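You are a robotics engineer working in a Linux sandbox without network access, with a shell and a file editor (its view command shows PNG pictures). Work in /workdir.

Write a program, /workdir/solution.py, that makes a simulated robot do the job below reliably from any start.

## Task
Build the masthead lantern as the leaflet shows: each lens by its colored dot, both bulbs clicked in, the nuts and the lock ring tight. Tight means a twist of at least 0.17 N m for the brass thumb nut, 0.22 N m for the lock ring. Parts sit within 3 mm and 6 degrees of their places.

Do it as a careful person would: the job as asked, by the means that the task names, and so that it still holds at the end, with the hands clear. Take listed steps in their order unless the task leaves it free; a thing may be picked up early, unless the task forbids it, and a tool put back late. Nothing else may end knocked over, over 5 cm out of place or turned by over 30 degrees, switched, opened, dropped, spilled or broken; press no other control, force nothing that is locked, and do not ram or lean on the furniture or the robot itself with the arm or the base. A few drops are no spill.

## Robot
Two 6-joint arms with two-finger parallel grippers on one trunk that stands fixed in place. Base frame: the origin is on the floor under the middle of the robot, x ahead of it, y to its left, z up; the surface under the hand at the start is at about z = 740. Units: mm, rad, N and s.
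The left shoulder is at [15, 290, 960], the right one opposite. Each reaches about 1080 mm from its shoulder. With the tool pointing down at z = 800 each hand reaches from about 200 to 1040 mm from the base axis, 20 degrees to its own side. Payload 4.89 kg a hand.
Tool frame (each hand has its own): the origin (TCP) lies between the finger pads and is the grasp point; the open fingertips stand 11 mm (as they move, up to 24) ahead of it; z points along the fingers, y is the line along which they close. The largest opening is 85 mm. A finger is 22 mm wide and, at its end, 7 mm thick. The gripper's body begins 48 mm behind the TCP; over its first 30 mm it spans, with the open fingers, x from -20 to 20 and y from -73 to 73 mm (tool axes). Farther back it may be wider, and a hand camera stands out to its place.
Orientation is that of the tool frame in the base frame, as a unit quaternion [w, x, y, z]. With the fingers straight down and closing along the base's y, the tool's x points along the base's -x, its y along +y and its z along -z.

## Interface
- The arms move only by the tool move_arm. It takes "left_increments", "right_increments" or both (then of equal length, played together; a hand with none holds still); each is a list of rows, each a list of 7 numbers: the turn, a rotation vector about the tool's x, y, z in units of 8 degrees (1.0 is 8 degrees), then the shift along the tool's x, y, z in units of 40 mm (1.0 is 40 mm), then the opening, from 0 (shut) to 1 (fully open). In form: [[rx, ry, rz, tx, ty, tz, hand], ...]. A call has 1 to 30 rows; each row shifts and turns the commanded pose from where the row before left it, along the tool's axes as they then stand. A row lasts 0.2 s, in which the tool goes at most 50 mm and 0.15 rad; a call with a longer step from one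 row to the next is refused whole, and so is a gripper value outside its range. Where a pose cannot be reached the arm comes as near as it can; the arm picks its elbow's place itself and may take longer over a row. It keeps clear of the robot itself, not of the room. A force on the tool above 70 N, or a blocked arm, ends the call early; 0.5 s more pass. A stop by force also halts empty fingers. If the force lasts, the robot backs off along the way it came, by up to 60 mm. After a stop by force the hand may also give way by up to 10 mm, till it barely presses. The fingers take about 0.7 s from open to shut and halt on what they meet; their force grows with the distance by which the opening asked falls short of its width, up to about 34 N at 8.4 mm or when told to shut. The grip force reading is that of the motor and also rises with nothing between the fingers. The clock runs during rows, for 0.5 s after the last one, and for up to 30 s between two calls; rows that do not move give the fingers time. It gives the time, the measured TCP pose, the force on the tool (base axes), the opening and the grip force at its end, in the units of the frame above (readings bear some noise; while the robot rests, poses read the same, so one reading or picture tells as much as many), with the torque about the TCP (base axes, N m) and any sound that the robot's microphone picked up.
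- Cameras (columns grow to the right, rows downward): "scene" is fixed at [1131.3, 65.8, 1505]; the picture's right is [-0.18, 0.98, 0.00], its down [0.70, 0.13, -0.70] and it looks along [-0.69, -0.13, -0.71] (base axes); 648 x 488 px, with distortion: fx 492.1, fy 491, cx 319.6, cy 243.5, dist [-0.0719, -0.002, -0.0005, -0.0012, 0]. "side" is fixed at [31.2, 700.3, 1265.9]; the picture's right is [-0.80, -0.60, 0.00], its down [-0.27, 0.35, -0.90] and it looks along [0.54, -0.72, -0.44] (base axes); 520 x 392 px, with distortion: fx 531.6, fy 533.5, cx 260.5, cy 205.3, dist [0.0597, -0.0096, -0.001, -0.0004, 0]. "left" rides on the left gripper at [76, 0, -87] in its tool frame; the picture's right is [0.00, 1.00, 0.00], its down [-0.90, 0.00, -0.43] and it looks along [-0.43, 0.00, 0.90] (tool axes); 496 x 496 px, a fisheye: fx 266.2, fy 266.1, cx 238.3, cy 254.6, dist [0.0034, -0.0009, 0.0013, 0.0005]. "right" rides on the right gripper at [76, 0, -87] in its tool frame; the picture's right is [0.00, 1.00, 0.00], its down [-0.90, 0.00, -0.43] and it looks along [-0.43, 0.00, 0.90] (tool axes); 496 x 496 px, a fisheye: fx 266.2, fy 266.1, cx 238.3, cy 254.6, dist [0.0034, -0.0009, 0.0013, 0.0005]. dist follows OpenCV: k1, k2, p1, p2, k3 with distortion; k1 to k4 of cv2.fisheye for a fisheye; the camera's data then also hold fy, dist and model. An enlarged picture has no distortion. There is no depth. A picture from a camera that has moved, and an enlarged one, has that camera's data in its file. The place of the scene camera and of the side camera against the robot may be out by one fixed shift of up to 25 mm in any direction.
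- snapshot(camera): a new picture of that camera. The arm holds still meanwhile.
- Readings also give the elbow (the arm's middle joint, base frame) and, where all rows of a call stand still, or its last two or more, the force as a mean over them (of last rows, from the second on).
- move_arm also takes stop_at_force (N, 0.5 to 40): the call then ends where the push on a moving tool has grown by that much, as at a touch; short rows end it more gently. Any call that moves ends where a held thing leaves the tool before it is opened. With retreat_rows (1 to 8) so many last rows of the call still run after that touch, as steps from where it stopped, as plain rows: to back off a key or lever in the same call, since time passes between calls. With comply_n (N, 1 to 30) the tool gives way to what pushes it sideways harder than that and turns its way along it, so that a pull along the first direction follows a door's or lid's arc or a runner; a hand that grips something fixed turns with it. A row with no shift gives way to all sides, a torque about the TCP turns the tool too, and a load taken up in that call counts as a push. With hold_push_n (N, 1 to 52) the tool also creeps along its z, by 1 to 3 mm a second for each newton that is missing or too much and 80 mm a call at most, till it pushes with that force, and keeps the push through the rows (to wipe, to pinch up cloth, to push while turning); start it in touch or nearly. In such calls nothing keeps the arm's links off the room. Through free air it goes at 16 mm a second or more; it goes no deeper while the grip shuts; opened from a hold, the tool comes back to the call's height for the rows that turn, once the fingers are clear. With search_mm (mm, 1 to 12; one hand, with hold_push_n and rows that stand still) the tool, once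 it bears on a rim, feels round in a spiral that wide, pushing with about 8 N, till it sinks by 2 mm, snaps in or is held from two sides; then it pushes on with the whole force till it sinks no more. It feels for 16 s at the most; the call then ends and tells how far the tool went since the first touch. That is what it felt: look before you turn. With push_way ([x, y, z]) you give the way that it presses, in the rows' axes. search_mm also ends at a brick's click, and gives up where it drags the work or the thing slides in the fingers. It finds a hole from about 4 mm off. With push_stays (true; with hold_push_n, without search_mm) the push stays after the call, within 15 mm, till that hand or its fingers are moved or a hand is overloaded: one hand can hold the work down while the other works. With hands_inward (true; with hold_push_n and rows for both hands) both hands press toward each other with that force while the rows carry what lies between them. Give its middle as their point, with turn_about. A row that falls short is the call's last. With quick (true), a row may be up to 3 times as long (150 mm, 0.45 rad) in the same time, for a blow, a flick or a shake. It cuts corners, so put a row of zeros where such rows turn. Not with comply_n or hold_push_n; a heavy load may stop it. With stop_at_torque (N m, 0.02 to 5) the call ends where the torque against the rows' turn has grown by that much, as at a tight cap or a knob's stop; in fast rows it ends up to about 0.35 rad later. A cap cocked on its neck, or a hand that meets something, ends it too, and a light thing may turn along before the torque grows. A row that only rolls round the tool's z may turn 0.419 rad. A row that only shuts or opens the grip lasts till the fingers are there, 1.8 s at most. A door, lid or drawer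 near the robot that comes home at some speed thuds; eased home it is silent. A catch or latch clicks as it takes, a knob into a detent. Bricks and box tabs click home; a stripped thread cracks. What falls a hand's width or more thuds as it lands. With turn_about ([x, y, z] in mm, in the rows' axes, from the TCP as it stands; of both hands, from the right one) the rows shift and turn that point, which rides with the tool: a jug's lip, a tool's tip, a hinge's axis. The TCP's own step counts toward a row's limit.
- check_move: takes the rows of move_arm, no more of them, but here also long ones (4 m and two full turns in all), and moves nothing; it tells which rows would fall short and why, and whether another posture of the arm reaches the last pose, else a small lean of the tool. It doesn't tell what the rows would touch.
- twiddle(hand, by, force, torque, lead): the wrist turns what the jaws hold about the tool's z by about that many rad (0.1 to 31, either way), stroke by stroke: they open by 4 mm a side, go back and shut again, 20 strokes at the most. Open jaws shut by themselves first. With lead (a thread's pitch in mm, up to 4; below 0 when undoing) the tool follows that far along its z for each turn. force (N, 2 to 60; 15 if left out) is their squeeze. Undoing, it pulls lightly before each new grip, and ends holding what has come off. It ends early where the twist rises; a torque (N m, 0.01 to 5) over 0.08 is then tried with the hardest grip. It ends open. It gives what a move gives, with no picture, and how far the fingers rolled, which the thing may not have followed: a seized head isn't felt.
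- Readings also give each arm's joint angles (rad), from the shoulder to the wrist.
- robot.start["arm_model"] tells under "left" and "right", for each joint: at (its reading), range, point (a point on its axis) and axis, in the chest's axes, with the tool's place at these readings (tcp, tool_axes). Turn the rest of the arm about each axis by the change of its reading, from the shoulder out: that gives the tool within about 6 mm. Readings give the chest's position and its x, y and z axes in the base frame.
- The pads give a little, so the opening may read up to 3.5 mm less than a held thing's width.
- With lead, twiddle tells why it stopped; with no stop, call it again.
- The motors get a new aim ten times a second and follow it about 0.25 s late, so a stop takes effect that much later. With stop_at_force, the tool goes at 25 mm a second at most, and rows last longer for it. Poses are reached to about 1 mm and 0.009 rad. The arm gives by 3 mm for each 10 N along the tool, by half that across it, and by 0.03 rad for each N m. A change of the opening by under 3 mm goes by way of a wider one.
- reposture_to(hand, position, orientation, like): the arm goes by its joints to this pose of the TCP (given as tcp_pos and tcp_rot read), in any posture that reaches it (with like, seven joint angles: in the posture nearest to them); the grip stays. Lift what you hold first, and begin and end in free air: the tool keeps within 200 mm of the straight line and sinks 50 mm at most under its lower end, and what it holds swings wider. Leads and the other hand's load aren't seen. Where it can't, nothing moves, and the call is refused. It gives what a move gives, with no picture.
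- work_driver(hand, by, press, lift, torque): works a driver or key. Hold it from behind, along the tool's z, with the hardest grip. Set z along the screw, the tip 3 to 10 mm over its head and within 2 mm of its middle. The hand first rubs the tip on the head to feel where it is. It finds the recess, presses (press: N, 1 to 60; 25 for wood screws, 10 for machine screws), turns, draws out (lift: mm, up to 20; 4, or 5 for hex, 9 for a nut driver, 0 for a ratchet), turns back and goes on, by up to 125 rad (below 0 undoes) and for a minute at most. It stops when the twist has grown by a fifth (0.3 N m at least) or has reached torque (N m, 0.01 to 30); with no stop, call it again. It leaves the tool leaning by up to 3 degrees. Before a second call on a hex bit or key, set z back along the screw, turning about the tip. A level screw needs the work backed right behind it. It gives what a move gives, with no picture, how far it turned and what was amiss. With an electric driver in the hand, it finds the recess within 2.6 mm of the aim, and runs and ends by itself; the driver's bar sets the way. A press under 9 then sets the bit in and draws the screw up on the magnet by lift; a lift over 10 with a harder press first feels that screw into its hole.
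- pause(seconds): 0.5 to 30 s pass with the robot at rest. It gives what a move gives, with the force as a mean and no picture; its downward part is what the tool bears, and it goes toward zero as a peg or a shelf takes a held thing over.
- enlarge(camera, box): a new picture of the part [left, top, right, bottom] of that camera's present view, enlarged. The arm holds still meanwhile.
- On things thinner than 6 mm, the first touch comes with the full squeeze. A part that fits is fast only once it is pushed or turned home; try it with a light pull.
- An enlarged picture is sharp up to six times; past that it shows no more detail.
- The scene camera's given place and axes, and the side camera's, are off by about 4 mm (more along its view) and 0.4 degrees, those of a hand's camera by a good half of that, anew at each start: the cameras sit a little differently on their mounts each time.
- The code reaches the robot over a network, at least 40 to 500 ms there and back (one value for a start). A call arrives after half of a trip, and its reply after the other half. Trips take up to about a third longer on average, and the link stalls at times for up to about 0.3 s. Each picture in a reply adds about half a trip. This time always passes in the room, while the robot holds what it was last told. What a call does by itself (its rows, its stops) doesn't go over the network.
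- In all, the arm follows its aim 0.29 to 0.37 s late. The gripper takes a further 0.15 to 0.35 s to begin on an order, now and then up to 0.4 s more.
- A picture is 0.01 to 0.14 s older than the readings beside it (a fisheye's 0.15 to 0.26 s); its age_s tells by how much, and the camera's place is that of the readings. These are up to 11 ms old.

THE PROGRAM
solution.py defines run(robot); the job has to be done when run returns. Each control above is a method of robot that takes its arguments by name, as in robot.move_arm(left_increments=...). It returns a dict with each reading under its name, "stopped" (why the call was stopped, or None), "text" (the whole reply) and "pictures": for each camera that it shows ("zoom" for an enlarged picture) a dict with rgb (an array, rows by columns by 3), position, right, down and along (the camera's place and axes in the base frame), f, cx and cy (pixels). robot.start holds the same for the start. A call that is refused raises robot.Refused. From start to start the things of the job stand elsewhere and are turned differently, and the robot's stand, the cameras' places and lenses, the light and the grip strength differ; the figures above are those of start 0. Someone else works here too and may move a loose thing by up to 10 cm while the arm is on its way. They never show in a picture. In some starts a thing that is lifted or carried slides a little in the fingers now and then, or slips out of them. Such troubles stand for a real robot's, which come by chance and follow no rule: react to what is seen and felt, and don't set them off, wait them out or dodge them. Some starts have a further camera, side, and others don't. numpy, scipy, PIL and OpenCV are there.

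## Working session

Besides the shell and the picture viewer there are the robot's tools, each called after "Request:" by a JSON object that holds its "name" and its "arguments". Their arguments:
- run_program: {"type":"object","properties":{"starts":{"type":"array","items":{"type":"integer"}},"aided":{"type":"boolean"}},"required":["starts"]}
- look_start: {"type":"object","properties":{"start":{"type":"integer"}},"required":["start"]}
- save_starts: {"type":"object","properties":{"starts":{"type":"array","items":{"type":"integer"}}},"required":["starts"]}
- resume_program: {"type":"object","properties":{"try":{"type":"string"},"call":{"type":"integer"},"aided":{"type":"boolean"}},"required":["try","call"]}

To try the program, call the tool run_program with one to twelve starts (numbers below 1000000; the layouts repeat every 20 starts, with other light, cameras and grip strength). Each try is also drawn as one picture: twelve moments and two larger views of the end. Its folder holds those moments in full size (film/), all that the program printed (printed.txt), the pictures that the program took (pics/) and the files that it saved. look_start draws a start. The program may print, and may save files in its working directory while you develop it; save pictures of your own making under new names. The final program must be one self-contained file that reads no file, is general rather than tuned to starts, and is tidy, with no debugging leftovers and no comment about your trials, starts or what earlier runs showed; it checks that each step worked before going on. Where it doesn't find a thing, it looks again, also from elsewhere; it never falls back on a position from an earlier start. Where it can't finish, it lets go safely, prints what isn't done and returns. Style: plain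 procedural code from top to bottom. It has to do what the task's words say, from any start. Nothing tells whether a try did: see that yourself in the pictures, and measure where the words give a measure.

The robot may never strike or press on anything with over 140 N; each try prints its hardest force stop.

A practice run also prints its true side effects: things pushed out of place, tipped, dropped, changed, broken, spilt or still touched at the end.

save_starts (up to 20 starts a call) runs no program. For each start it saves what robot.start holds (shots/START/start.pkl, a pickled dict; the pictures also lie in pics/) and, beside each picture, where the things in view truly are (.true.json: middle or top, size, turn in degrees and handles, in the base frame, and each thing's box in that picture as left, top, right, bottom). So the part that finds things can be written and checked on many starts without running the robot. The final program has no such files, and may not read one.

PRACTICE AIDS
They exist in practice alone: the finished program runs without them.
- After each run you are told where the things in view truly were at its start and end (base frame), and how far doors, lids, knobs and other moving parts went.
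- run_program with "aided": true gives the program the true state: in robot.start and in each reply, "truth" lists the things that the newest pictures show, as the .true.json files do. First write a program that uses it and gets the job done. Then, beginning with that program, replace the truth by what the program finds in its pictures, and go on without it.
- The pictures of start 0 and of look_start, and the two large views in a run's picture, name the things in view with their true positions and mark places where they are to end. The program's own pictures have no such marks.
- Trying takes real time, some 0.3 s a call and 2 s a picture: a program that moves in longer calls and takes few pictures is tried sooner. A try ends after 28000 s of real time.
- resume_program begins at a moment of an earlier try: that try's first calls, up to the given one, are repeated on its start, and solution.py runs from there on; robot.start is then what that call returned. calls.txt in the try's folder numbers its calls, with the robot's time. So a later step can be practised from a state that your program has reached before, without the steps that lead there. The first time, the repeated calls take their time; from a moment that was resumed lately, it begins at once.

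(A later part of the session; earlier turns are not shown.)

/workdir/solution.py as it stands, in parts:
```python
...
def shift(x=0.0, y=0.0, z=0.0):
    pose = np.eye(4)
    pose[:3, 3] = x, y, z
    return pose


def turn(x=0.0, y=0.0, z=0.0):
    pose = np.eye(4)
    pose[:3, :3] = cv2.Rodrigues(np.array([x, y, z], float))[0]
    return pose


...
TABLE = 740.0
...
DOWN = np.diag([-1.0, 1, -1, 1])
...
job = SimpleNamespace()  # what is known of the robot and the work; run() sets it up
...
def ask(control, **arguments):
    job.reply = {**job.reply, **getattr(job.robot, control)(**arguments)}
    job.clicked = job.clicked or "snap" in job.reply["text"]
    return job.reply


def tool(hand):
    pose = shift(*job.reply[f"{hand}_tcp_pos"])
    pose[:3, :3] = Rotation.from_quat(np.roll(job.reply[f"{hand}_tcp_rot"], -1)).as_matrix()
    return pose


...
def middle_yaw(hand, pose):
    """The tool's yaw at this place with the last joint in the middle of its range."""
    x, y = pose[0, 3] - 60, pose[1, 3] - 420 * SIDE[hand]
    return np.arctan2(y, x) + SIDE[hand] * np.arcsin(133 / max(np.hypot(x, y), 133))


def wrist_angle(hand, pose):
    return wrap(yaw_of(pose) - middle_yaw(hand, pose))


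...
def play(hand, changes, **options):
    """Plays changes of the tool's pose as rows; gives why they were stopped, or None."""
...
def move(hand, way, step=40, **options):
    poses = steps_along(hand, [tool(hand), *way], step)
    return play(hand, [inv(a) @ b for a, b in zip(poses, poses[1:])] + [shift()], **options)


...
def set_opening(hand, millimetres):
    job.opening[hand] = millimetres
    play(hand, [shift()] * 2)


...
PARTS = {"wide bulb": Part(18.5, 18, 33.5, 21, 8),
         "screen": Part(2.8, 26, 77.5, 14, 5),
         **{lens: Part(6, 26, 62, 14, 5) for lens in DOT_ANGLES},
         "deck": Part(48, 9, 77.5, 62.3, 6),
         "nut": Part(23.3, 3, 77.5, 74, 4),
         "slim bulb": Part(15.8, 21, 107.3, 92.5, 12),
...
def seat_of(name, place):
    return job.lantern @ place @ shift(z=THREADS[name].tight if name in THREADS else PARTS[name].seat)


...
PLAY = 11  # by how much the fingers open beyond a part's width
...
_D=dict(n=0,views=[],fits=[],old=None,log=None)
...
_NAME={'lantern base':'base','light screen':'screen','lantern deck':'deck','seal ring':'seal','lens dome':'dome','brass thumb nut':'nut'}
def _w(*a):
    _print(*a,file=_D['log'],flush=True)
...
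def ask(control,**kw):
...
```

```bash
cd /workdir; cat > dev/x_curve.py <<'EOF'


# ======== experiment: the nut's turn against the twist, by twiddle and by slow and medium rows
STEPS = [s for s in STEPS if s[0] in ("screen", "deck", "nut")]
def tighten(hand, name):
    _D['t0'] = 1e9
    which = job.done - 4
    pose = seat_of(*STEPS[job.done])
    def rel():
        T = job.reply["truth"]
        u = min((t for t in T if _NAME.get(t["name"], t["name"]) == name), key=lambda t: norm(pose[:3, 3] - t["centre"]))
        b = [t for t in T if t["name"] in ("lantern deck", "lantern base")][0]
        return np.array([u["yaw"] - b["yaw"], b["yaw"]], float)
    for _ in range(9):
        lead = 1 if (tool(hand) @ job.holds[hand].pose)[2, 3] > TABLE + 68.5 else 0.1
        if ask("twiddle", hand=hand, by=31, lead=lead, force=15, torque=0.06)["stopped"]:
            break
    width = PARTS[name].width + PLAY
    set_opening(hand, width)
    S = dict(last=rel(), sum=np.zeros(2)); out = []
    def note(tag):
        set_opening(hand, width)
        r = rel(); S["sum"] += (r - S["last"] + 180) % 360 - 180; S["last"] = r
        out.append(f"{tag} {-S['sum'][0]:.0f}" + (f"/b{-S['sum'][1]:.0f}" if abs(S['sum'][1]) > 2 else ""))
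    def stroke(tq, step, rows):
        if abs(wrist_angle(hand, tool(hand))) > 2:
            move(hand, [shift(*tool(hand)[:3, 3]) @ turn(z=middle_yaw(hand, tool(hand)) + 1.5) @ DOWN])
        set_opening(hand, 0)
        s = play(hand, [shift()] * 3 + [turn(z=step)] * rows, hold_push_n=4, stop_at_torque=tq) or ""
        return "torque" in s, "crack" in job.reply["text"]
    for tq in (0.09, 0.13, 0.17, 0.21, 0.25, 0.30):
        if which == 0:
            s = ask("twiddle", hand=hand, by=6, lead=0.1, force=15, torque=tq)["stopped"] or ""
            note(f"{tq:.2f}{'S' if 'torque' in s else '-'}")
        else:
            for k in range(5):
                st, cr = stroke(tq, 0.01 if which == 1 else 0.05, 27 if which == 1 else 12)
                if st: break
            note(f"{tq:.2f}{'S' if st else '-'}{k + 1}")
    out.append("then slow:")
    for k in range(5):
        st, cr = stroke(0.45, 0.015, 27)
        note(("S" if st else "-") + "CRACK" * cr)
    _w("CURVE", ["twiddle", "slow", "medium"][which], " | ".join(out))
    return True
EOF
cat dev/build.sh; dev/build.sh dev/x_curve.py; python -c "import ast;ast.parse(open('solution.py').read())"
```

```text
#!/bin/sh
# usage: build.sh [final | extra files...]
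cd /workdir
if [ "$1" = final ]; then cat dev/src/*.py > solution.py; else cat dev/src/*.py "$@" dev/hooks.py > solution.py; fi
python3 -c "import solution" && rm -rf __pycache__ && wc -l solution.py
1443 solution.py
```

```bash
cd /workdir; ./mg 025_start106 5 | cut -c1-200 | head -70
```

```text
STEP 5 green lens t 444.0 cpu 16
 SIGHT green lens 8 0.79 [289. 528.] err [-3.3 -0. -0.2]
261 VIEW 59 fetch/find/look_down
 SIGHT green lens 1 0.75 [292. 527.] err [-0.1 -0.9 -0.2]
264 VIEW 60 fetch/examine
 FIT examine/measure green lens q0.96 [297.3 520.1 740.] y-51.3 d [-0.4 -0.3 -0.] err [-0.2 -1. -0.2]
265 t461 look_down/travel l [503.3 -301.7 1071.2] y0.7 w 16.9 ['left hand : row 27 (row 27: joint 3 at its end (1 is at the shoulder); short by 11.0 m
267 VIEW 61 fetch/free_spot/look_down
270 VIEW 62 fetch/find/look_down
 SIGHT green lens 1 0.74 [292. 527.] err [0.1 -0.8 -0.2]
273 VIEW 63 fetch/examine
 FIT examine/measure green lens q0.96 [297.3 519.9 740.] y-51.2 d [-0.1 -0.2 -0.] err [-0.2 -1.2 -0.2]
274 t477 fetch/pick_up l [316.3 535.5 845.5] y39.0 w 16.9 
275 t480 close_on/approach l [303.8 525.5 795.9] y38.5 w 16.9 
279 t485 pick_up/close_on/set_opening l [302.7 524.9 791.9] y38.5 w 6.8 
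281 VIEW 64 fetch/pick_up/check_hold
 FIT pick_up/check_hold green lens q0.24 [293. 516.7 741.7] y-51.5 d [-1. -1.1 0.5] err [-4.5 -4.3 1.4] tilt 0.1/1
282 t489 pick_up/release/set_opening l [302.7 524.9 791.9] y38.5 w 17.0 
283 t491 pick_up/release l [310.8 530.3 825.3] y38.5 w 17.0 
PRINT Setback: the green lens moved as the fingers closed.
286 VIEW 65 fetch/find/look_down
 SIGHT green lens 1 0.69 [292. 528.] err [-0. -0.4 -0.2]
289 VIEW 66 fetch/examine
 FIT examine/measure green lens q0.96 [297.5 520.2 740.] y-53.9 d [0.1 -0.2 -0.] err [0.3 -0.6 -0.2]
290 t507 look_down/travel l [500.4 -303.6 1071.2] y0.5 w 17.0 ['left hand : row 27 (row 27: joint 3 at its end (1 is at the shoulder); short by 11.0 m
292 VIEW 67 fetch/free_spot/look_down
295 VIEW 68 fetch/find/look_down
 SIGHT green lens 1 0.75 [292. 528.] err [0.2 -0.3 -0.2]
298 VIEW 69 fetch/examine
 FIT examine/measure green lens q0.96 [297.3 520.2 740.] y-53.9 d [-0. -0.2 -0.] err [0.1 -0.7 -0.2]
299 t523 fetch/pick_up l [316. 534.8 845.3] y36.1 w 17.0 
300 t526 close_on/approach l [304.5 523.1 796.8] y36.1 w 17.0 
302 t530 pick_up/close_on/set_opening l [302.6 524.1 792.8] y36.1 w 6.3 
304 VIEW 70 fetch/pick_up/check_hold
 FIT pick_up/check_hold green lens q0.23 [294.2 518.1 741.2] y-53.9 d [0. 0. -0.] err [-4. -2.8 1.] tilt 0.0/1
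305 t533 fetch/pick_up l [302.1 525. 808.] y36.1 w 6.3 
307 t542 fetch/put_down l [438.3 -321.6 803.5] y-0.1 w 6.3 
308 t546 fetch/put_down/press l [438.2 -321.6 792.8] y-0.1 F [0.0, -0.1, 2.8] w 6.3 
309 t548 put_down/release/set_opening l [438.2 -321.6 792.7] y-0.1 w 16.8 
310 t550 put_down/release l [447.4 -321.6 825.7] y-0.1 w 16.8 
313 VIEW 71 fetch/find/look_down
 SIGHT green lens 1 0.74 [432. -313.] err [0.2 -0.7 -0.2]
316 VIEW 72 fetch/examine
 FIT examine/measure green lens q0.90 [431.7 -321.8 740.] y-91.9 d [-0.1 -0.2 -0.] err [0. -1. -0.2]
317 t560 fetch/pick_up l [432.7 -321.9 849.1] y-2.1 w 16.8 
318 t563 close_on/approach l [432.2 -319.4 792.] y-2.1 w 16.8 
324 t571 pick_up/close_on/set_opening l [432.2 -321.6 789.9] y-2.1 w 5.9 
326 VIEW 73 fetch/pick_up/check_hold
 FIT pick_up/check_hold green lens q0.84 [432.1 -322.1 740.] y-92.1 d [4.2 -0.8 0.] err [0.3 -0.4 -0.2] tilt 0.4/0
327 t574 fetch/pick_up l [431.4 -321.3 804.6] y-2.1 w 5.9 
330 VIEW 74 insert/insert/line_up
 FIT line_up/track_lantern ('details', 0) q0.68 [464.5 162.4 740.] y-41.0 d [-0.1 -0. -0.] 
332 VIEW 75 insert/line_up/check_hold
 FIT line_up/check_hold green lens q0.86 [457.4 109.2 843.3] y-97.5 d [-0. -0.8 0.4] err [-0.2 -1. 0.1] tilt 0.5/1
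333 t582 insert/insert l [458.3 109. 890.4] y-6.7 w 5.9 
334 t585 insert/approach l [457.6 109.8 857.6] y-6.7 w 5.9 
339 t596 insert/insert/press l [458.4 109.9 803.9] y-6.7 F [0.4, -1.2, -0.1] w 5.9 
340 t599 insert/insert/press l [458.4 109.9 803.7] y-6.5 F [0.9, -0.5, 4.3] w 5.9 
 DEPTH green lens 0.2 grip 26.6
341 t601 release/set_opening l [458.4 109.9 803.8] y-6.7 w 16.8 
342 t603 release l [458.7 109.9 836.7] y-6.7 w 16.8 
345 VIEW 76 look_at_seat
348 VIEW 77 look_at_seat
```

Request:
{"name": "run_program", "arguments": {"starts": [72,75,76,78,93,94,109,110], "aided": true}}

```text
start 72: the program ran to its end; ended at 1414 s after 421 calls; force stops 0; side effects: none; picture: runs/026_start72/film.png
truly, at the start (base frame, mm): lantern base middle [628.0, 158.0, 779.0], turned 10.0 degrees; light screen middle [368.0, 105.0, 764.0], turned -138.0 degrees; light screen middle [416.0, 43.0, 764.0], turned -7.0 degrees; light screen middle [713.0, -120.0, 764.0], turned -35.0 degrees; red lens middle [474.0, 240.0, 764.0], turned 77.0 degrees; green lens middle [424.0, 490.0, 764.0], turned 179.0 degrees; white lens middle [488.0, 109.0, 764.0], turned 167.0 degrees; lantern deck middle [560.0, 433.0, 763.0], turned 156.0 degrees; seal ring middle [617.0, 18.0, 744.0], turned -99.0 degrees; lens dome middle [646.0, -60.0, 760.0], turned 168.0 degrees; wide bulb middle [656.0, -145.0, 758.0], turned 163.0 degrees; slim bulb middle [443.0, -146.0, 759.0], turned 0.0 degrees; brass thumb nut middle [414.0, 165.0, 748.0], turned 121.0 degrees; brass thumb nut middle [461.0, -28.0, 748.0], turned 153.0 degrees; brass thumb nut middle [393.0, -11.0, 748.0], turned -14.0 degrees; lock ring middle [637.0, -239.0, 752.0], turned -79.0 degrees
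truly, at the end (base frame, mm): lantern base middle [629.0, 160.0, 779.0], turned 7.0 degrees; light screen middle [666.0, 181.0, 778.0], turned 30.0 degrees; light screen middle [634.0, 118.0, 778.0], turned -83.0 degrees; light screen middle [588.0, 171.0, 778.0], turned 165.0 degrees; red lens middle [474.0, 240.0, 764.0], turned 77.0 degrees; green lens middle [424.0, 490.0, 764.0], turned 179.0 degrees; white lens middle [488.0, 109.0, 764.0], turned 167.0 degrees; lantern deck middle [629.0, 160.0, 825.0], turned 7.0 degrees; seal ring middle [617.0, 18.0, 744.0], turned -99.0 degrees; lens dome middle [646.0, -60.0, 760.0], turned 168.0 degrees; wide bulb middle [656.0, -145.0, 758.0], turned 163.0 degrees; slim bulb middle [443.0, -146.0, 759.0], turned 0.0 degrees; brass thumb nut middle [571.0, 175.0, 816.0], turned 86.0 degrees; brass thumb nut middle [681.0, 190.0, 816.0], turned 151.0 degrees; brass thumb nut middle [636.0, 100.0, 816.0], turned -67.0 degrees; lock ring middle [637.0, -239.0, 752.0], turned -79.0 degrees
The lantern is built.

start 75: the program ran to its end; ended at 696 s after 428 calls; force stops 0; side effects: none; picture: runs/026_start75/film.png
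truly, at the start (base frame, mm): lantern base middle [547.0, 220.0, 779.0], turned -23.0 degrees; light screen middle [354.0, -83.0, 764.0], turned 25.0 degrees; light screen middle [489.0, -11.0, 778.0], turned -144.0 degrees; light screen middle [429.0, -158.0, 764.0], turned -77.0 degrees; red lens middle [544.0, 347.0, 764.0], turned -87.0 degrees; green lens middle [387.0, 442.0, 764.0], turned 25.0 degrees; white lens middle [387.0, 319.0, 764.0], turned -163.0 degrees; lantern deck middle [538.0, 491.0, 763.0], turned -4.0 degrees; seal ring middle [604.0, 50.0, 744.0], turned -80.0 degrees; lens dome middle [591.0, -87.0, 760.0], turned 98.0 degrees; wide bulb middle [626.0, -6.0, 758.0], turned -66.0 degrees; slim bulb middle [430.0, -234.0, 759.0], turned 22.0 degrees; brass thumb nut middle [398.0, 173.0, 748.0], turned 28.0 degrees; brass thumb nut middle [319.0, 115.0, 748.0], turned -97.0 degrees; brass thumb nut middle [359.0, -59.0, 748.0], turned 102.0 degrees; lock ring middle [614.0, -198.0, 752.0], turned 105.0 degrees
truly, at the end (base frame, mm): lantern base middle [316.0, -103.0, 788.0], turned 4.0 degrees; light screen middle [354.0, -85.0, 793.0], turned 27.0 degrees; light screen middle [490.0, -13.0, 778.0], turned -145.0 degrees; light screen middle [320.0, -145.0, 784.0], turned -85.0 degrees; red lens middle [544.0, 347.0, 764.0], turned -87.0 degrees; green lens middle [387.0, 442.0, 764.0], turned 25.0 degrees; white lens middle [387.0, 319.0, 764.0], turned -163.0 degrees; lantern deck middle [538.0, 491.0, 763.0], turned -4.0 degrees; seal ring middle [604.0, 50.0, 744.0], turned -80.0 degrees; lens dome middle [591.0, -87.0, 760.0], turned 98.0 degrees; wide bulb middle [626.0, -6.0, 758.0], turned -66.0 degrees; slim bulb middle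 [430.0, -234.0, 759.0], turned 22.0 degrees; brass thumb nut middle [398.0, 173.0, 748.0], turned 28.0 degrees; brass thumb nut middle [319.0, 115.0, 748.0], turned -97.0 degrees; brass thumb nut middle [358.0, -57.0, 748.0], turned 112.0 degrees; lock ring middle [614.0, -198.0, 752.0], turned 105.0 degrees
ABORTED at step 1

start 76: the program ran to its end; ended at 1659 s after 544 calls; force stops 0; side effects: none; picture: runs/026_start76/film.png
truly, at the start (base frame, mm): lantern base middle [588.0, 185.0, 779.0], turned 92.0 degrees; light screen middle [721.0, 166.0, 764.0], turned 40.0 degrees; light screen middle [452.0, -86.0, 764.0], turned -156.0 degrees; light screen middle [426.0, -138.0, 764.0], turned -21.0 degrees; red lens middle [681.0, 351.0, 764.0], turned -19.0 degrees; green lens middle [417.0, 467.0, 764.0], turned 48.0 degrees; white lens middle [456.0, 386.0, 764.0], turned -90.0 degrees; lantern deck middle [475.0, 642.0, 763.0], turned -130.0 degrees; seal ring middle [630.0, 23.0, 744.0], turned -178.0 degrees; lens dome middle [726.0, 38.0, 760.0], turned 92.0 degrees; wide bulb middle [453.0, -44.0, 758.0], turned 93.0 degrees; slim bulb middle [511.0, -216.0, 759.0], turned -103.0 degrees; brass thumb nut middle [408.0, 82.0, 748.0], turned 148.0 degrees; brass thumb nut middle [399.0, 0.0, 748.0], turned 164.0 degrees; brass thumb nut middle [453.0, 5.0, 748.0], turned -164.0 degrees; lock ring middle [663.0, -180.0, 752.0], turned 28.0 degrees
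truly, at the end (base frame, mm): lantern base middle [589.0, 186.0, 779.0], turned 89.0 degrees; light screen middle [574.0, 226.0, 778.0], turned 112.0 degrees; light screen middle [572.0, 147.0, 778.0], turned -113.0 degrees; light screen middle [632.0, 185.0, 778.0], turned -1.0 degrees; red lens middle [681.0, 351.0, 764.0], turned -19.0 degrees; green lens middle [417.0, 467.0, 764.0], turned 48.0 degrees; white lens middle [456.0, 386.0, 764.0], turned -90.0 degrees; lantern deck middle [589.0, 186.0, 825.0], turned 89.0 degrees; seal ring middle [630.0, 23.0, 744.0], turned -178.0 degrees; lens dome middle [726.0, 38.0, 760.0], turned 92.0 degrees; wide bulb middle [453.0, -44.0, 758.0], turned 93.0 degrees; slim bulb middle [511.0, -216.0, 759.0], turned -103.0 degrees; brass thumb nut middle [565.0, 131.0, 816.0], turned -55.0 degrees; brass thumb nut middle [649.0, 185.0, 816.0], turned 79.0 degrees; brass thumb nut middle [567.0, 242.0, 816.0], turned 138.0 degrees; lock ring middle [663.0, -180.0, 752.0], turned 28.0 degrees
The lantern is built.

start 78: the program ran to its end; ended at 1495 s after 440 calls; force stops 0; side effects: none; picture: runs/026_start78/film.png
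truly, at the start (base frame, mm): lantern base middle [598.0, 148.0, 779.0], turned -65.0 degrees; light screen middle [337.0, -187.0, 764.0], turned -63.0 degrees; light screen middle [319.0, 140.0, 764.0], turned -128.0 degrees; light screen middle [620.0, -236.0, 764.0], turned -69.0 degrees; red lens middle [551.0, 328.0, 764.0], turned 115.0 degrees; green lens middle [321.0, 223.0, 764.0], turned 17.0 degrees; white lens middle [417.0, 238.0, 764.0], turned 114.0 degrees; lantern deck middle [473.0, 484.0, 763.0], turned 138.0 degrees; seal ring middle [690.0, -2.0, 744.0], turned 118.0 degrees; lens dome middle [589.0, -84.0, 760.0], turned 37.0 degrees; wide bulb middle [392.0, -191.0, 758.0], turned -3.0 degrees; slim bulb middle [381.0, -279.0, 759.0], turned -41.0 degrees; brass thumb nut middle [468.0, 87.0, 748.0], turned -97.0 degrees; brass thumb nut middle [410.0, -66.0, 748.0], turned -102.0 degrees; brass thumb nut middle [334.0, -147.0, 748.0], turned -54.0 degrees; lock ring middle [688.0, -132.0, 752.0], turned -105.0 degrees
truly, at the end (base frame, mm): lantern base middle [599.0, 149.0, 779.0], turned -67.0 degrees; light screen middle [629.0, 119.0, 778.0], turned -44.0 degrees; light screen middle [559.0, 132.0, 778.0], turned -157.0 degrees; light screen middle [598.0, 192.0, 778.0], turned 90.0 degrees; red lens middle [551.0, 328.0, 764.0], turned 115.0 degrees; green lens middle [321.0, 223.0, 764.0], turned 17.0 degrees; white lens middle [417.0, 238.0, 764.0], turned 114.0 degrees; lantern deck middle [599.0, 148.0, 825.0], turned -67.0 degrees; seal ring middle [690.0, -2.0, 744.0], turned 118.0 degrees; lens dome middle [589.0, -84.0, 760.0], turned 37.0 degrees; wide bulb middle [392.0, -191.0, 758.0], turned -3.0 degrees; slim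 bulb middle [381.0, -279.0, 759.0], turned -41.0 degrees; brass thumb nut middle [641.0, 107.0, 816.0], turned -169.0 degrees; brass thumb nut middle [543.0, 126.0, 816.0], turned -137.0 degrees; brass thumb nut middle [598.0, 209.0, 816.0], turned -148.0 degrees; lock ring middle [688.0, -132.0, 752.0], turned -105.0 degrees
The lantern is built.

start 93: the program ran to its end; ended at 1453 s after 467 calls; force stops 0; side effects: none; picture: runs/026_start93/film.png
truly, at the start (base frame, mm): lantern base middle [559.0, 65.0, 779.0], turned -116.0 degrees; light screen middle [608.0, -321.0, 764.0], turned 64.0 degrees; light screen middle [420.0, -155.0, 764.0], turned 98.0 degrees; light screen middle [668.0, -238.0, 764.0], turned 6.0 degrees; red lens middle [510.0, 237.0, 764.0], turned 87.0 degrees; green lens middle [430.0, 361.0, 764.0], turned 142.0 degrees; white lens middle [313.0, 229.0, 764.0], turned 29.0 degrees; lantern deck middle [580.0, 342.0, 763.0], turned -92.0 degrees; seal ring middle [612.0, -107.0, 744.0], turned -140.0 degrees; lens dome middle [399.0, 144.0, 760.0], turned 174.0 degrees; wide bulb middle [314.0, -253.0, 758.0], turned 56.0 degrees; slim bulb middle [482.0, -339.0, 759.0], turned 132.0 degrees; brass thumb nut middle [341.0, -49.0, 748.0], turned 3.0 degrees; brass thumb nut middle [351.0, -108.0, 748.0], turned -153.0 degrees; brass thumb nut middle [360.0, -285.0, 748.0], turned -86.0 degrees; lock ring middle [579.0, -214.0, 752.0], turned -74.0 degrees
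truly, at the end (base frame, mm): lantern base middle [558.0, 66.0, 779.0], turned -118.0 degrees; light screen middle [554.0, 24.0, 778.0], turned -96.0 degrees; light screen middle [591.0, 93.0, 778.0], turned 39.0 degrees; light screen middle [521.0, 86.0, 778.0], turned 151.0 degrees; red lens middle [510.0, 237.0, 764.0], turned 87.0 degrees; green lens middle [430.0, 361.0, 764.0], turned 142.0 degrees; white lens middle [313.0, 229.0, 764.0], turned 29.0 degrees; lantern deck middle [557.0, 66.0, 825.0], turned -118.0 degrees; seal ring middle [612.0, -107.0, 744.0], turned -140.0 degrees; lens dome middle [399.0, 144.0, 760.0], turned 174.0 degrees; wide bulb middle [314.0, -253.0, 758.0], turned 56.0 degrees; slim bulb middle [482.0, -339.0, 759.0], turned 132.0 degrees; brass thumb nut middle [604.0, 104.0, 816.0], turned -79.0 degrees; brass thumb nut middle [552.0, 6.0, 816.0], turned 94.0 degrees; brass thumb nut middle [505.0, 95.0, 816.0], turned -145.0 degrees; lock ring middle [579.0, -214.0, 752.0], turned -74.0 degrees
The lantern is built.

start 94: the program ran to its end; ended at 1425 s after 412 calls; force stops 0; side effects: none; picture: runs/026_start94/film.png
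truly, at the start (base frame, mm): lantern base middle [605.0, 232.0, 779.0], turned -100.0 degrees; light screen middle [732.0, -2.0, 764.0], turned -143.0 degrees; light screen middle [754.0, 228.0, 764.0], turned -175.0 degrees; light screen middle [663.0, 8.0, 764.0], turned 138.0 degrees; red lens middle [514.0, 386.0, 764.0], turned 88.0 degrees; green lens middle [529.0, 539.0, 764.0], turned 126.0 degrees; white lens middle [440.0, 280.0, 764.0], turned -123.0 degrees; lantern deck middle [780.0, 506.0, 763.0], turned -47.0 degrees; seal ring middle [681.0, 39.0, 744.0], turned -8.0 degrees; lens dome middle [779.0, 63.0, 760.0], turned 87.0 degrees; wide bulb middle [467.0, -114.0, 758.0], turned -89.0 degrees; slim bulb middle [498.0, -159.0, 759.0], turned 23.0 degrees; brass thumb nut middle [477.0, 59.0, 748.0], turned 104.0 degrees; brass thumb nut middle [495.0, -57.0, 748.0], turned -100.0 degrees; brass thumb nut middle [444.0, 8.0, 748.0], turned 77.0 degrees; lock ring middle [760.0, -118.0, 752.0], turned 67.0 degrees
truly, at the end (base frame, mm): lantern base middle [605.0, 232.0, 779.0], turned -103.0 degrees; light screen middle [630.0, 266.0, 778.0], turned 53.0 degrees; light screen middle [612.0, 191.0, 778.0], turned -81.0 degrees; light screen middle [564.0, 242.0, 778.0], turned 167.0 degrees; red lens middle [514.0, 386.0, 764.0], turned 88.0 degrees; green lens middle [529.0, 539.0, 764.0], turned 126.0 degrees; white lens middle [440.0, 280.0, 764.0], turned -123.0 degrees; lantern deck middle [605.0, 232.0, 825.0], turned -104.0 degrees; seal ring middle [681.0, 39.0, 744.0], turned -8.0 degrees; lens dome middle [779.0, 63.0, 760.0], turned 87.0 degrees; wide bulb middle [467.0, -114.0, 758.0], turned -89.0 degrees; slim bulb middle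 [498.0, -159.0, 759.0], turned 23.0 degrees; brass thumb nut middle [547.0, 246.0, 816.0], turned 19.0 degrees; brass thumb nut middle [615.0, 173.0, 816.0], turned -180.0 degrees; brass thumb nut middle [640.0, 281.0, 816.0], turned 1.0 degrees; lock ring middle [760.0, -118.0, 752.0], turned 67.0 degrees
The lantern is built.

start 109: the program ran to its end; ended at 1523 s after 471 calls; force stops 0; side effects: none; picture: runs/026_start109/film.png
truly, at the start (base frame, mm): lantern base middle [500.0, 187.0, 779.0], turned 14.0 degrees; light screen middle [661.0, -57.0, 764.0], turned 109.0 degrees; light screen middle [602.0, -217.0, 764.0], turned 177.0 degrees; light screen middle [536.0, -266.0, 764.0], turned 81.0 degrees; red lens middle [342.0, 312.0, 764.0], turned -81.0 degrees; green lens middle [337.0, 446.0, 764.0], turned -173.0 degrees; white lens middle [334.0, 203.0, 764.0], turned 161.0 degrees; lantern deck middle [474.0, 471.0, 763.0], turned 157.0 degrees; seal ring middle [582.0, 22.0, 744.0], turned -67.0 degrees; lens dome middle [673.0, 81.0, 760.0], turned -33.0 degrees; wide bulb middle [418.0, -34.0, 758.0], turned 86.0 degrees; slim bulb middle [392.0, -214.0, 759.0], turned -36.0 degrees; brass thumb nut middle [471.0, 70.0, 748.0], turned -88.0 degrees; brass thumb nut middle [341.0, 83.0, 748.0], turned -48.0 degrees; brass thumb nut middle [368.0, -1.0, 748.0], turned -46.0 degrees; lock ring middle [616.0, -148.0, 752.0], turned -29.0 degrees
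truly, at the end (base frame, mm): lantern base middle [498.0, 184.0, 779.0], turned 12.0 degrees; light screen middle [456.0, 192.0, 778.0], turned 170.0 degrees; light screen middle [508.0, 143.0, 778.0], turned -78.0 degrees; light screen middle [533.0, 209.0, 778.0], turned 35.0 degrees; red lens middle [342.0, 312.0, 764.0], turned -81.0 degrees; green lens middle [337.0, 446.0, 764.0], turned -173.0 degrees; white lens middle [334.0, 203.0, 764.0], turned 161.0 degrees; lantern deck middle [498.0, 183.0, 825.0], turned 12.0 degrees; seal ring middle [582.0, 22.0, 744.0], turned -67.0 degrees; lens dome middle [673.0, 81.0, 760.0], turned -33.0 degrees; wide bulb middle [418.0, -34.0, 758.0], turned 86.0 degrees; slim bulb middle [392.0, -214.0, 759.0], turned -36.0 degrees; brass thumb nut middle [547.0, 219.0, 816.0], turned 128.0 degrees; brass thumb nut middle [439.0, 195.0, 816.0], turned -150.0 degrees; brass thumb nut middle [511.0, 126.0, 816.0], turned -112.0 degrees; lock ring middle [616.0, -148.0, 752.0], turned -29.0 degrees
The lantern is built.

start 110: the program ran to its end; ended at 1677 s after 566 calls; force stops 0; side effects: none; picture: runs/026_start110/film.png
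truly, at the start (base frame, mm): lantern base middle [502.0, 86.0, 779.0], turned -90.0 degrees; light screen middle [306.0, -156.0, 764.0], turned -31.0 degrees; light screen middle [360.0, -7.0, 764.0], turned 136.0 degrees; light screen middle [359.0, -252.0, 764.0], turned 50.0 degrees; red lens middle [430.0, 217.0, 764.0], turned 60.0 degrees; green lens middle [280.0, 250.0, 764.0], turned -176.0 degrees; white lens middle [337.0, 263.0, 764.0], turned -5.0 degrees; lantern deck middle [481.0, 451.0, 763.0], turned 179.0 degrees; seal ring middle [626.0, 45.0, 744.0], turned -79.0 degrees; lens dome middle [317.0, 88.0, 760.0], turned -141.0 degrees; wide bulb middle [409.0, -318.0, 758.0], turned 172.0 degrees; slim bulb middle [403.0, -357.0, 759.0], turned -45.0 degrees; brass thumb nut middle [344.0, -23.0, 748.0], turned 23.0 degrees; brass thumb nut middle [345.0, -75.0, 748.0], turned 10.0 degrees; brass thumb nut middle [297.0, -106.0, 748.0], turned 89.0 degrees; lock ring middle [592.0, -229.0, 752.0], turned 84.0 degrees
truly, at the end (base frame, mm): lantern base middle [503.0, 87.0, 779.0], turned -90.0 degrees; light screen middle [461.0, 88.0, 778.0], turned -180.0 degrees; light screen middle [520.0, 127.0, 778.0], turned 68.0 degrees; light screen middle [519.0, 48.0, 778.0], turned -68.0 degrees; red lens middle [430.0, 217.0, 764.0], turned 60.0 degrees; green lens middle [280.0, 250.0, 764.0], turned -176.0 degrees; white lens middle [337.0, 263.0, 764.0], turned -5.0 degrees; lantern deck middle [503.0, 87.0, 825.0], turned -90.0 degrees; seal ring middle [626.0, 45.0, 744.0], turned -79.0 degrees; lens dome middle [317.0, 88.0, 760.0], turned -141.0 degrees; wide bulb middle [409.0, -318.0, 758.0], turned 172.0 degrees; slim bulb middle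 [403.0, -357.0, 759.0], turned -45.0 degrees; brass thumb nut middle [526.0, 143.0, 816.0], turned -14.0 degrees; brass thumb nut middle [443.0, 88.0, 816.0], turned -62.0 degrees; brass thumb nut middle [525.0, 32.0, 816.0], turned 74.0 degrees; lock ring middle [592.0, -229.0, 752.0], turned 84.0 degrees
The lantern is built.
```

```bash
cd /workdir; grep -H CURVE runs/026*/log.txt | sed 's/runs.026_start//; s/.log.txt:CURVE//' | sort -k2,2 -s; cat sv; ./sv 025_start106 1 63f 64f 70f
```

```text
109 medium 0.09S1 2 | 0.13S1 8 | 0.17S1 12 | 0.21S1 17 | 0.25-5 -64 | 0.30-5 84 | then slow: | - 97 | - 100 | - 104 | - 106 | - 106
110 medium 0.09S1 6 | 0.13S1 14 | 0.17S1 21 | 0.21S1 26 | 0.25-5 -34 | 0.30-5 -67 | then slow: | - -44 | - -21 | - 2 | - 24 | - 46
72 medium 0.09S1 2 | 0.13S1 7 | 0.17S1 12 | 0.21S1 17 | 0.25S1 20 | 0.30S1 25 | then slow: | S 32 | - 34 | S 35 | S 35 | - 35
76 medium 0.09S1 1 | 0.13S1 7 | 0.17S1 12 | 0.21S1 17 | 0.25S1 20 | 0.30-5 -141 | then slow: | - -118 | - -94 | - -71 | - -48 | - -24
78 medium 0.09S1 2 | 0.13S1 8 | 0.17S1 13 | 0.21S1 18 | 0.25-5 -119 | 0.30-5 48 | then slow: | - 68 | - 74 | - 89 | - 100 | - 102
93 medium 0.09S1 6 | 0.13S1 14 | 0.17S1 19 | 0.21S1 24 | 0.25S1 28 | 0.30S1 32 | then slow: | - 40 | - 42 | - 51 | - 74 | - 96
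94 medium 0.09S1 3 | 0.13S1 10 | 0.17S1 14 | 0.21S1 18 | 0.25S1 22 | 0.30S1 27 | then slow: | - 33 | - 35 | - 37 | - 59 | - 81
109 slow 0.09S1 10 | 0.13S1 17 | 0.17S1 21 | 0.21S1 25 | 0.25S1 29 | 0.30-5 46 | then slow: | - 68 | - 72 | - 93 | - 107 | - 109
110 slow 0.09S1 -0 | 0.13S1 3 | 0.17S1 7 | 0.21S1 11 | 0.25-5 20 | 0.30-5 -101 | then slow: | - -77 | - -54 | - -31 | - -7 | - 16
72 slow 0.09S1 4 | 0.13S1 9 | 0.17S1 14 | 0.21S1 18 | 0.25S1 21 | 0.30S1 24 | then slow: | - 35 | - 37 | - 38 | S 39 | - 40
76 slow 0.09S1 6 | 0.13S1 13 | 0.17S1 17 | 0.21S1 21 | 0.25S1 25 | 0.30-5 69 | then slow: | - 88 | - 91 | - 106 | - 108 | - 117
78 slow 0.09S1 4 | 0.13S1 12 | 0.17S1 17 | 0.21S1 22 | 0.25S1 24 | 0.30-5 44 | then slow: | - 65 | - 87 | - 102 | - 103 | - 105
93 slow 0.09S1 1 | 0.13S1 1 | 0.17S1 1 | 0.21S1 5 | 0.25S1 8 | 0.30S1 11 | then slow: | - 18 | - 20 | - 21 | - 25 | - 40
94 slow 0.09S1 4 | 0.13S1 12 | 0.17S1 18 | 0.21S1 21 | 0.25S1 25 | 0.30S1 28 | then slow: | - 35 | - 37 | - 38 | - 60 | - 83
109 twiddle 0.09S 4 | 0.13S 8 | 0.17S 14 | 0.21S 20 | 0.25S 21 | 0.30- 23 | then slow: | - 24 | - 32 | - 46 | - 66 | - 74
110 twiddle 0.09S 5 | 0.13S 10 | 0.17S 20 | 0.21S 23 | 0.25S 23 | 0.30- 25 | then slow: | - 26 | - 29 | - 50 | - 69 | - 86
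72 twiddle 0.09S 5 | 0.13S 11 | 0.17S 14 | 0.21S 18 | 0.25S 23 | 0.30S 27 | then slow: | - 30 | - 33 | - 34 | - 57 | - 78
76 twiddle 0.09S 5 | 0.13S 9 | 0.17S 15 | 0.21S 20 | 0.25S 21 | 0.30- 23 | then slow: | - 25 | - 25 | - 47 | - 69 | - 89
78 twiddle 0.09S 3 | 0.13S 8 | 0.17S 17 | 0.21S 19 | 0.25- 21 | 0.30- 18 | then slow: | - 19 | - 20 | - 35 | - 55 | - 75
93 twiddle 0.09S 4 | 0.13S 9 | 0.17S 13 | 0.21S 17 | 0.25S 22 | 0.30S 27 | then slow: | - 28 | - 30 | - 32 | - 36 | - 54
94 twiddle 0.09S 4 | 0.13S 10 | 0.17S 13 | 0.21S 18 | 0.25S 24 | 0.30S 28 | then slow: | - 30 | - 32 | - 46 | - 61 | - 81
#!/bin/sh
# sv RUN scale k... : show views (with the best fit drawn if k ends in f)
exec /workdir/py - "$@" <<'P'
from lab import *
run=sys.argv[1];ims=[]
for a in sys.argv[3:]:
    if 'start' in a: run=a;continue
    k=int(a.rstrip('f'));v=V(run,k);im=v['rgb']
    if a.endswith('f'):
        F=[f for f in R(run)['fits'] if k in f['views']];f=max([f for f in F if f['name']==F[-1]['name']],key=lambda f:f['q'])
        im=overlay(v,[(f['name'],f['pose'])],oth(f),2,False,496)
    im=cv2.resize(im,(496,496));cv2.putText(im,a,(5,25),0,.8,(255,255,255),2);ims.append(im)
mont(ims,'/workdir/tmp/a.png',max(1,int(3.7/float(sys.argv[2]))),float(sys.argv[2]))
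P
```

```bash
cd /workdir; grep -h -o "heard[^;]*" runs/026*/log.txt | sort | uniq -c; awk '/STEP 4/,/STEP 5/' runs/026_start76/log.txt | grep -E "tighten|stroke" | cut -c1-230; awk '/STEP 4/,/STEP 5/' runs/026_start72/log.txt | grep -E "tighten|stroke" | tail -18 | cut -c1-230
```

```text
257 t512 tighten l [649.  186.6 839.2] y-159.5 F [-0.3, -0.4, 0.5] Mz -0.02 w 35.2  ['fingers rolled: 18.5', 'strokes: 7']
258 t576 tighten l [649.4 185.9 837.2] y-159.1 F [-0.2, 0.0, -0.2] Mz -0.04 w 35.2  ['fingers rolled: 15.708', 'strokes: 6']
259 t611 tighten l [650.  186.  836.7] y-1.8 F [0.6, 0.6, -0.9] Mz 0.03 w 35.2 STOP the twist at the wrist rose to the torque asked for ['fingers rolled: 3.159', 'strokes: 4']
260 t613 tighten/set_opening l [650.  186.  836.7] y-1.8 F [0.3, -0.5, -0.2] Mz -0.01 w 34.1  
261 t626 tighten l [650.  186.  836.8] y-5.2 F [-0.3, -0.3, 0.0] Mz 0.02 w 35.6 STOP the twist at the wrist rose to the torque asked for ['fingers rolled: 0.0', 'strokes: 2']
262 t628 tighten/note/set_opening l [650.  186.  836.8] y-5.2 F [0.6, 0.3, 0.0] Mz 0.02 w 34.6  
263 t640 tighten l [650.  186.  836.9] y-10.6 F [0.5, -0.3, 0.7] Mz 0.0 w 35.5 STOP the twist at the wrist rose to the torque asked for ['fingers rolled: 0.0', 'strokes: 2']
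264 t642 tighten/note/set_opening l [650.  186.  836.8] y-10.6 F [-0.4, 0.0, 0.0] Mz 0.01 w 34.5  
265 t654 tighten l [650.1 185.9 836.9] y-16.4 F [-0.4, 0.8, 0.0] Mz 0.01 w 35.6 STOP the twist at the wrist rose to the torque asked for ['fingers rolled: 0.0', 'strokes: 2']
266 t656 tighten/note/set_opening l [650.1 185.9 836.9] y-16.4 F [0.9, -0.2, 0.6] Mz 0.01 w 34.8  
267 t669 tighten l [650.2 185.8 836.9] y-22.8 F [-0.3, -0.5, -0.5] Mz 0.02 w 35.5 STOP the twist at the wrist rose to the torque asked for ['fingers rolled: 0.0', 'strokes: 2']
268 t671 tighten/note/set_opening l [650.2 185.8 836.9] y-22.8 F [0.0, 0.9, -0.6] Mz 0.04 w 34.4  
269 t683 tighten l [650.3 185.7 836.9] y-27.1 F [0.3, -0.5, 0.6] Mz -0.02 w 35.5 STOP the twist at the wrist rose to the torque asked for ['fingers rolled: 0.0', 'strokes: 2']
270 t685 tighten/note/set_opening l [650.3 185.7 836.9] y-27.1 F [-0.7, -0.5, 0.0] Mz 0.01 w 34.6  
271 t718 tighten l [649.8 185.9 836.7] y-10.4 F [1.0, 0.2, -0.3] Mz 0.0 w 36.1  ['fingers rolled: 6.004', 'strokes: 4']
272 t720 tighten/note/set_opening l [649.8 185.9 836.8] y-10.4 F [-0.5, 0.7, -0.6] Mz 0.02 w 35.2  
273 t721 tighten/stroke/set_opening l [649.8 186.  836.8] y-10.4 F [0.4, 0.2, -0.6] Mz -0.02 w 24.2  
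274 t729 tighten/stroke l [650.1 185.8 835.7] y-33.1 F [-0.6, -0.2, 3.7] Mz 0.23 w 23.4  
275 t731 tighten/note/set_opening l [649.9 185.9 834.7] y-33.2 F [-1.0, 0.1, -1.4] Mz -0.01 w 34.5  
276 t733 tighten/stroke/set_opening l [649.9 185.8 834.7] y-33.2 F [-0.1, -0.1, -0.7] Mz 0.03 w 23.6  
277 t740 tighten/stroke l [649.7 185.8 833. ] y-56.1 F [0.1, -0.5, 2.4] Mz 0.17 w 23.1  
278 t742 tighten/note/set_opening l [649.7 185.9 831.7] y-56.5 F [-0.4, 0.3, 0.2] Mz 0.02 w 34.3  
279 t744 tighten/stroke/set_opening l [649.7 185.9 832.2] y-56.5 F [2.3, -0.3, 0.4] Mz -0.01 w 23.1  
280 t750 tighten/stroke l [649.8 185.7 831.9] y-79.7 F [0.2, 0.1, 3.7] Mz 0.17 w 23.1  
281 t752 tighten/note/set_opening l [649.8 185.7 830.8] y-79.8 F [-0.1, 0.7, 0.1] Mz 0.01 w 34.3  
282 t754 tighten/stroke/set_opening l [650.  185.3 831.9] y-79.8 F [-0.2, 0.6, 2.3] Mz 0.0 w 23.5  
283 t762 tighten/stroke l [649.8 185.5 831.8] y-102.8 F [-0.4, -0.6, 4.8] Mz 0.19 w 23.5  
284 t764 tighten/note/set_opening l [649.8 185.5 831.8] y-102.8 F [-0.2, -0.4, 0.5] Mz -0.03 w 34.5  
285 t766 tighten/stroke/set_opening l [649.8 185.4 831.8] y-102.8 F [0.2, 0.1, 0.4] Mz 0.05 w 23.3  
286 t774 tighten/stroke l [650.1 185.4 832.1] y-125.6 F [-1.4, 0.5, 3.6] Mz 0.22 w 23.6  
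287 t776 tighten/note/set_opening l [649.9 185.7 830.7] y-126.3 F [0.1, -0.4, 0.6] Mz 0.0 w 34.2  
253 t692 tighten/note/set_opening l [638.5  99.  837. ] y-24.2 F [0.0, 0.0, -0.6] Mz 0.0 w 34.4  
254 t704 tighten l [638.6  98.9 837.1] y-29.1 F [-0.5, 0.3, 0.4] Mz 0.0 w 35.1 STOP the twist at the wrist rose to the torque asked for ['fingers rolled: 0.0', 'strokes: 2']
255 t706 tighten/note/set_opening l [638.6  98.9 837.1] y-29.1 F [-0.2, -0.5, 0.7] Mz -0.01 w 34.3  
256 t708 tighten/stroke/set_opening l [638.6  98.9 837.2] y-29.1 F [-0.2, 1.4, 1.1] Mz 0.06 w 23.0  
257 t716 tighten/stroke l [638.7  98.6 836.5] y-52.0 F [0.2, -0.8, 3.6] Mz 0.23 w 24.2  
258 t718 tighten/note/set_opening l [638.7  98.7 835.1] y-52.6 F [0.6, 0.6, -0.2] Mz 0.01 w 34.8  
259 t719 tighten/stroke/set_opening l [638.8  98.7 835.2] y-52.6 F [0.9, -0.5, -0.6] Mz 0.0 w 24.1  
260 t730 tighten/stroke l [638.6  98.2 834.6] y-75.3 F [-2.5, -1.3, 2.2] Mz 0.2 w 24.1  
261 t732 tighten/note/set_opening l [638.5  98.2 834.6] y-75.3 F [-0.4, -0.3, 0.9] Mz -0.01 w 34.8  
262 t734 tighten/stroke/set_opening l [638.5  98.2 834.6] y-75.3 F [1.1, 0.1, -0.6] Mz 0.01 w 23.6  
263 t742 tighten/stroke l [638.   97.7 833.3] y-98.3 F [-2.6, -1.4, 3.7] Mz 0.32 w 23.2  
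264 t744 tighten/note/set_opening l [638.6  98.2 831.7] y-99.0 F [0.3, 0.0, -0.3] Mz -0.01 w 34.2  
265 t746 tighten/stroke/set_opening l [638.1  98.3 832. ] y-98.9 F [-3.2, 0.7, 1.2] Mz 0.05 w 23.3  
266 t753 tighten/stroke l [637.9  98.4 831.9] y-121.3 F [-2.5, -1.4, 2.9] Mz 0.17 w 23.3  
267 t756 tighten/note/set_opening l [637.9  98.4 831.9] y-121.3 F [-0.2, 0.0, -0.6] Mz 0.01 w 34.2  
268 t757 tighten/stroke/set_opening l [637.8  98.4 831.9] y-121.3 F [-1.1, -0.8, 0.0] Mz 0.05 w 23.2  
269 t766 tighten/stroke l [637.4  98.6 831.9] y-144.7 F [0.0, 0.1, 2.7] Mz 0.3 w 23.2  
270 t767 tighten/note/set_opening l [638.2  98.9 831.1] y-145.3 F [-0.4, 0.0, 0.9] Mz 0.04 w 33.9  
```

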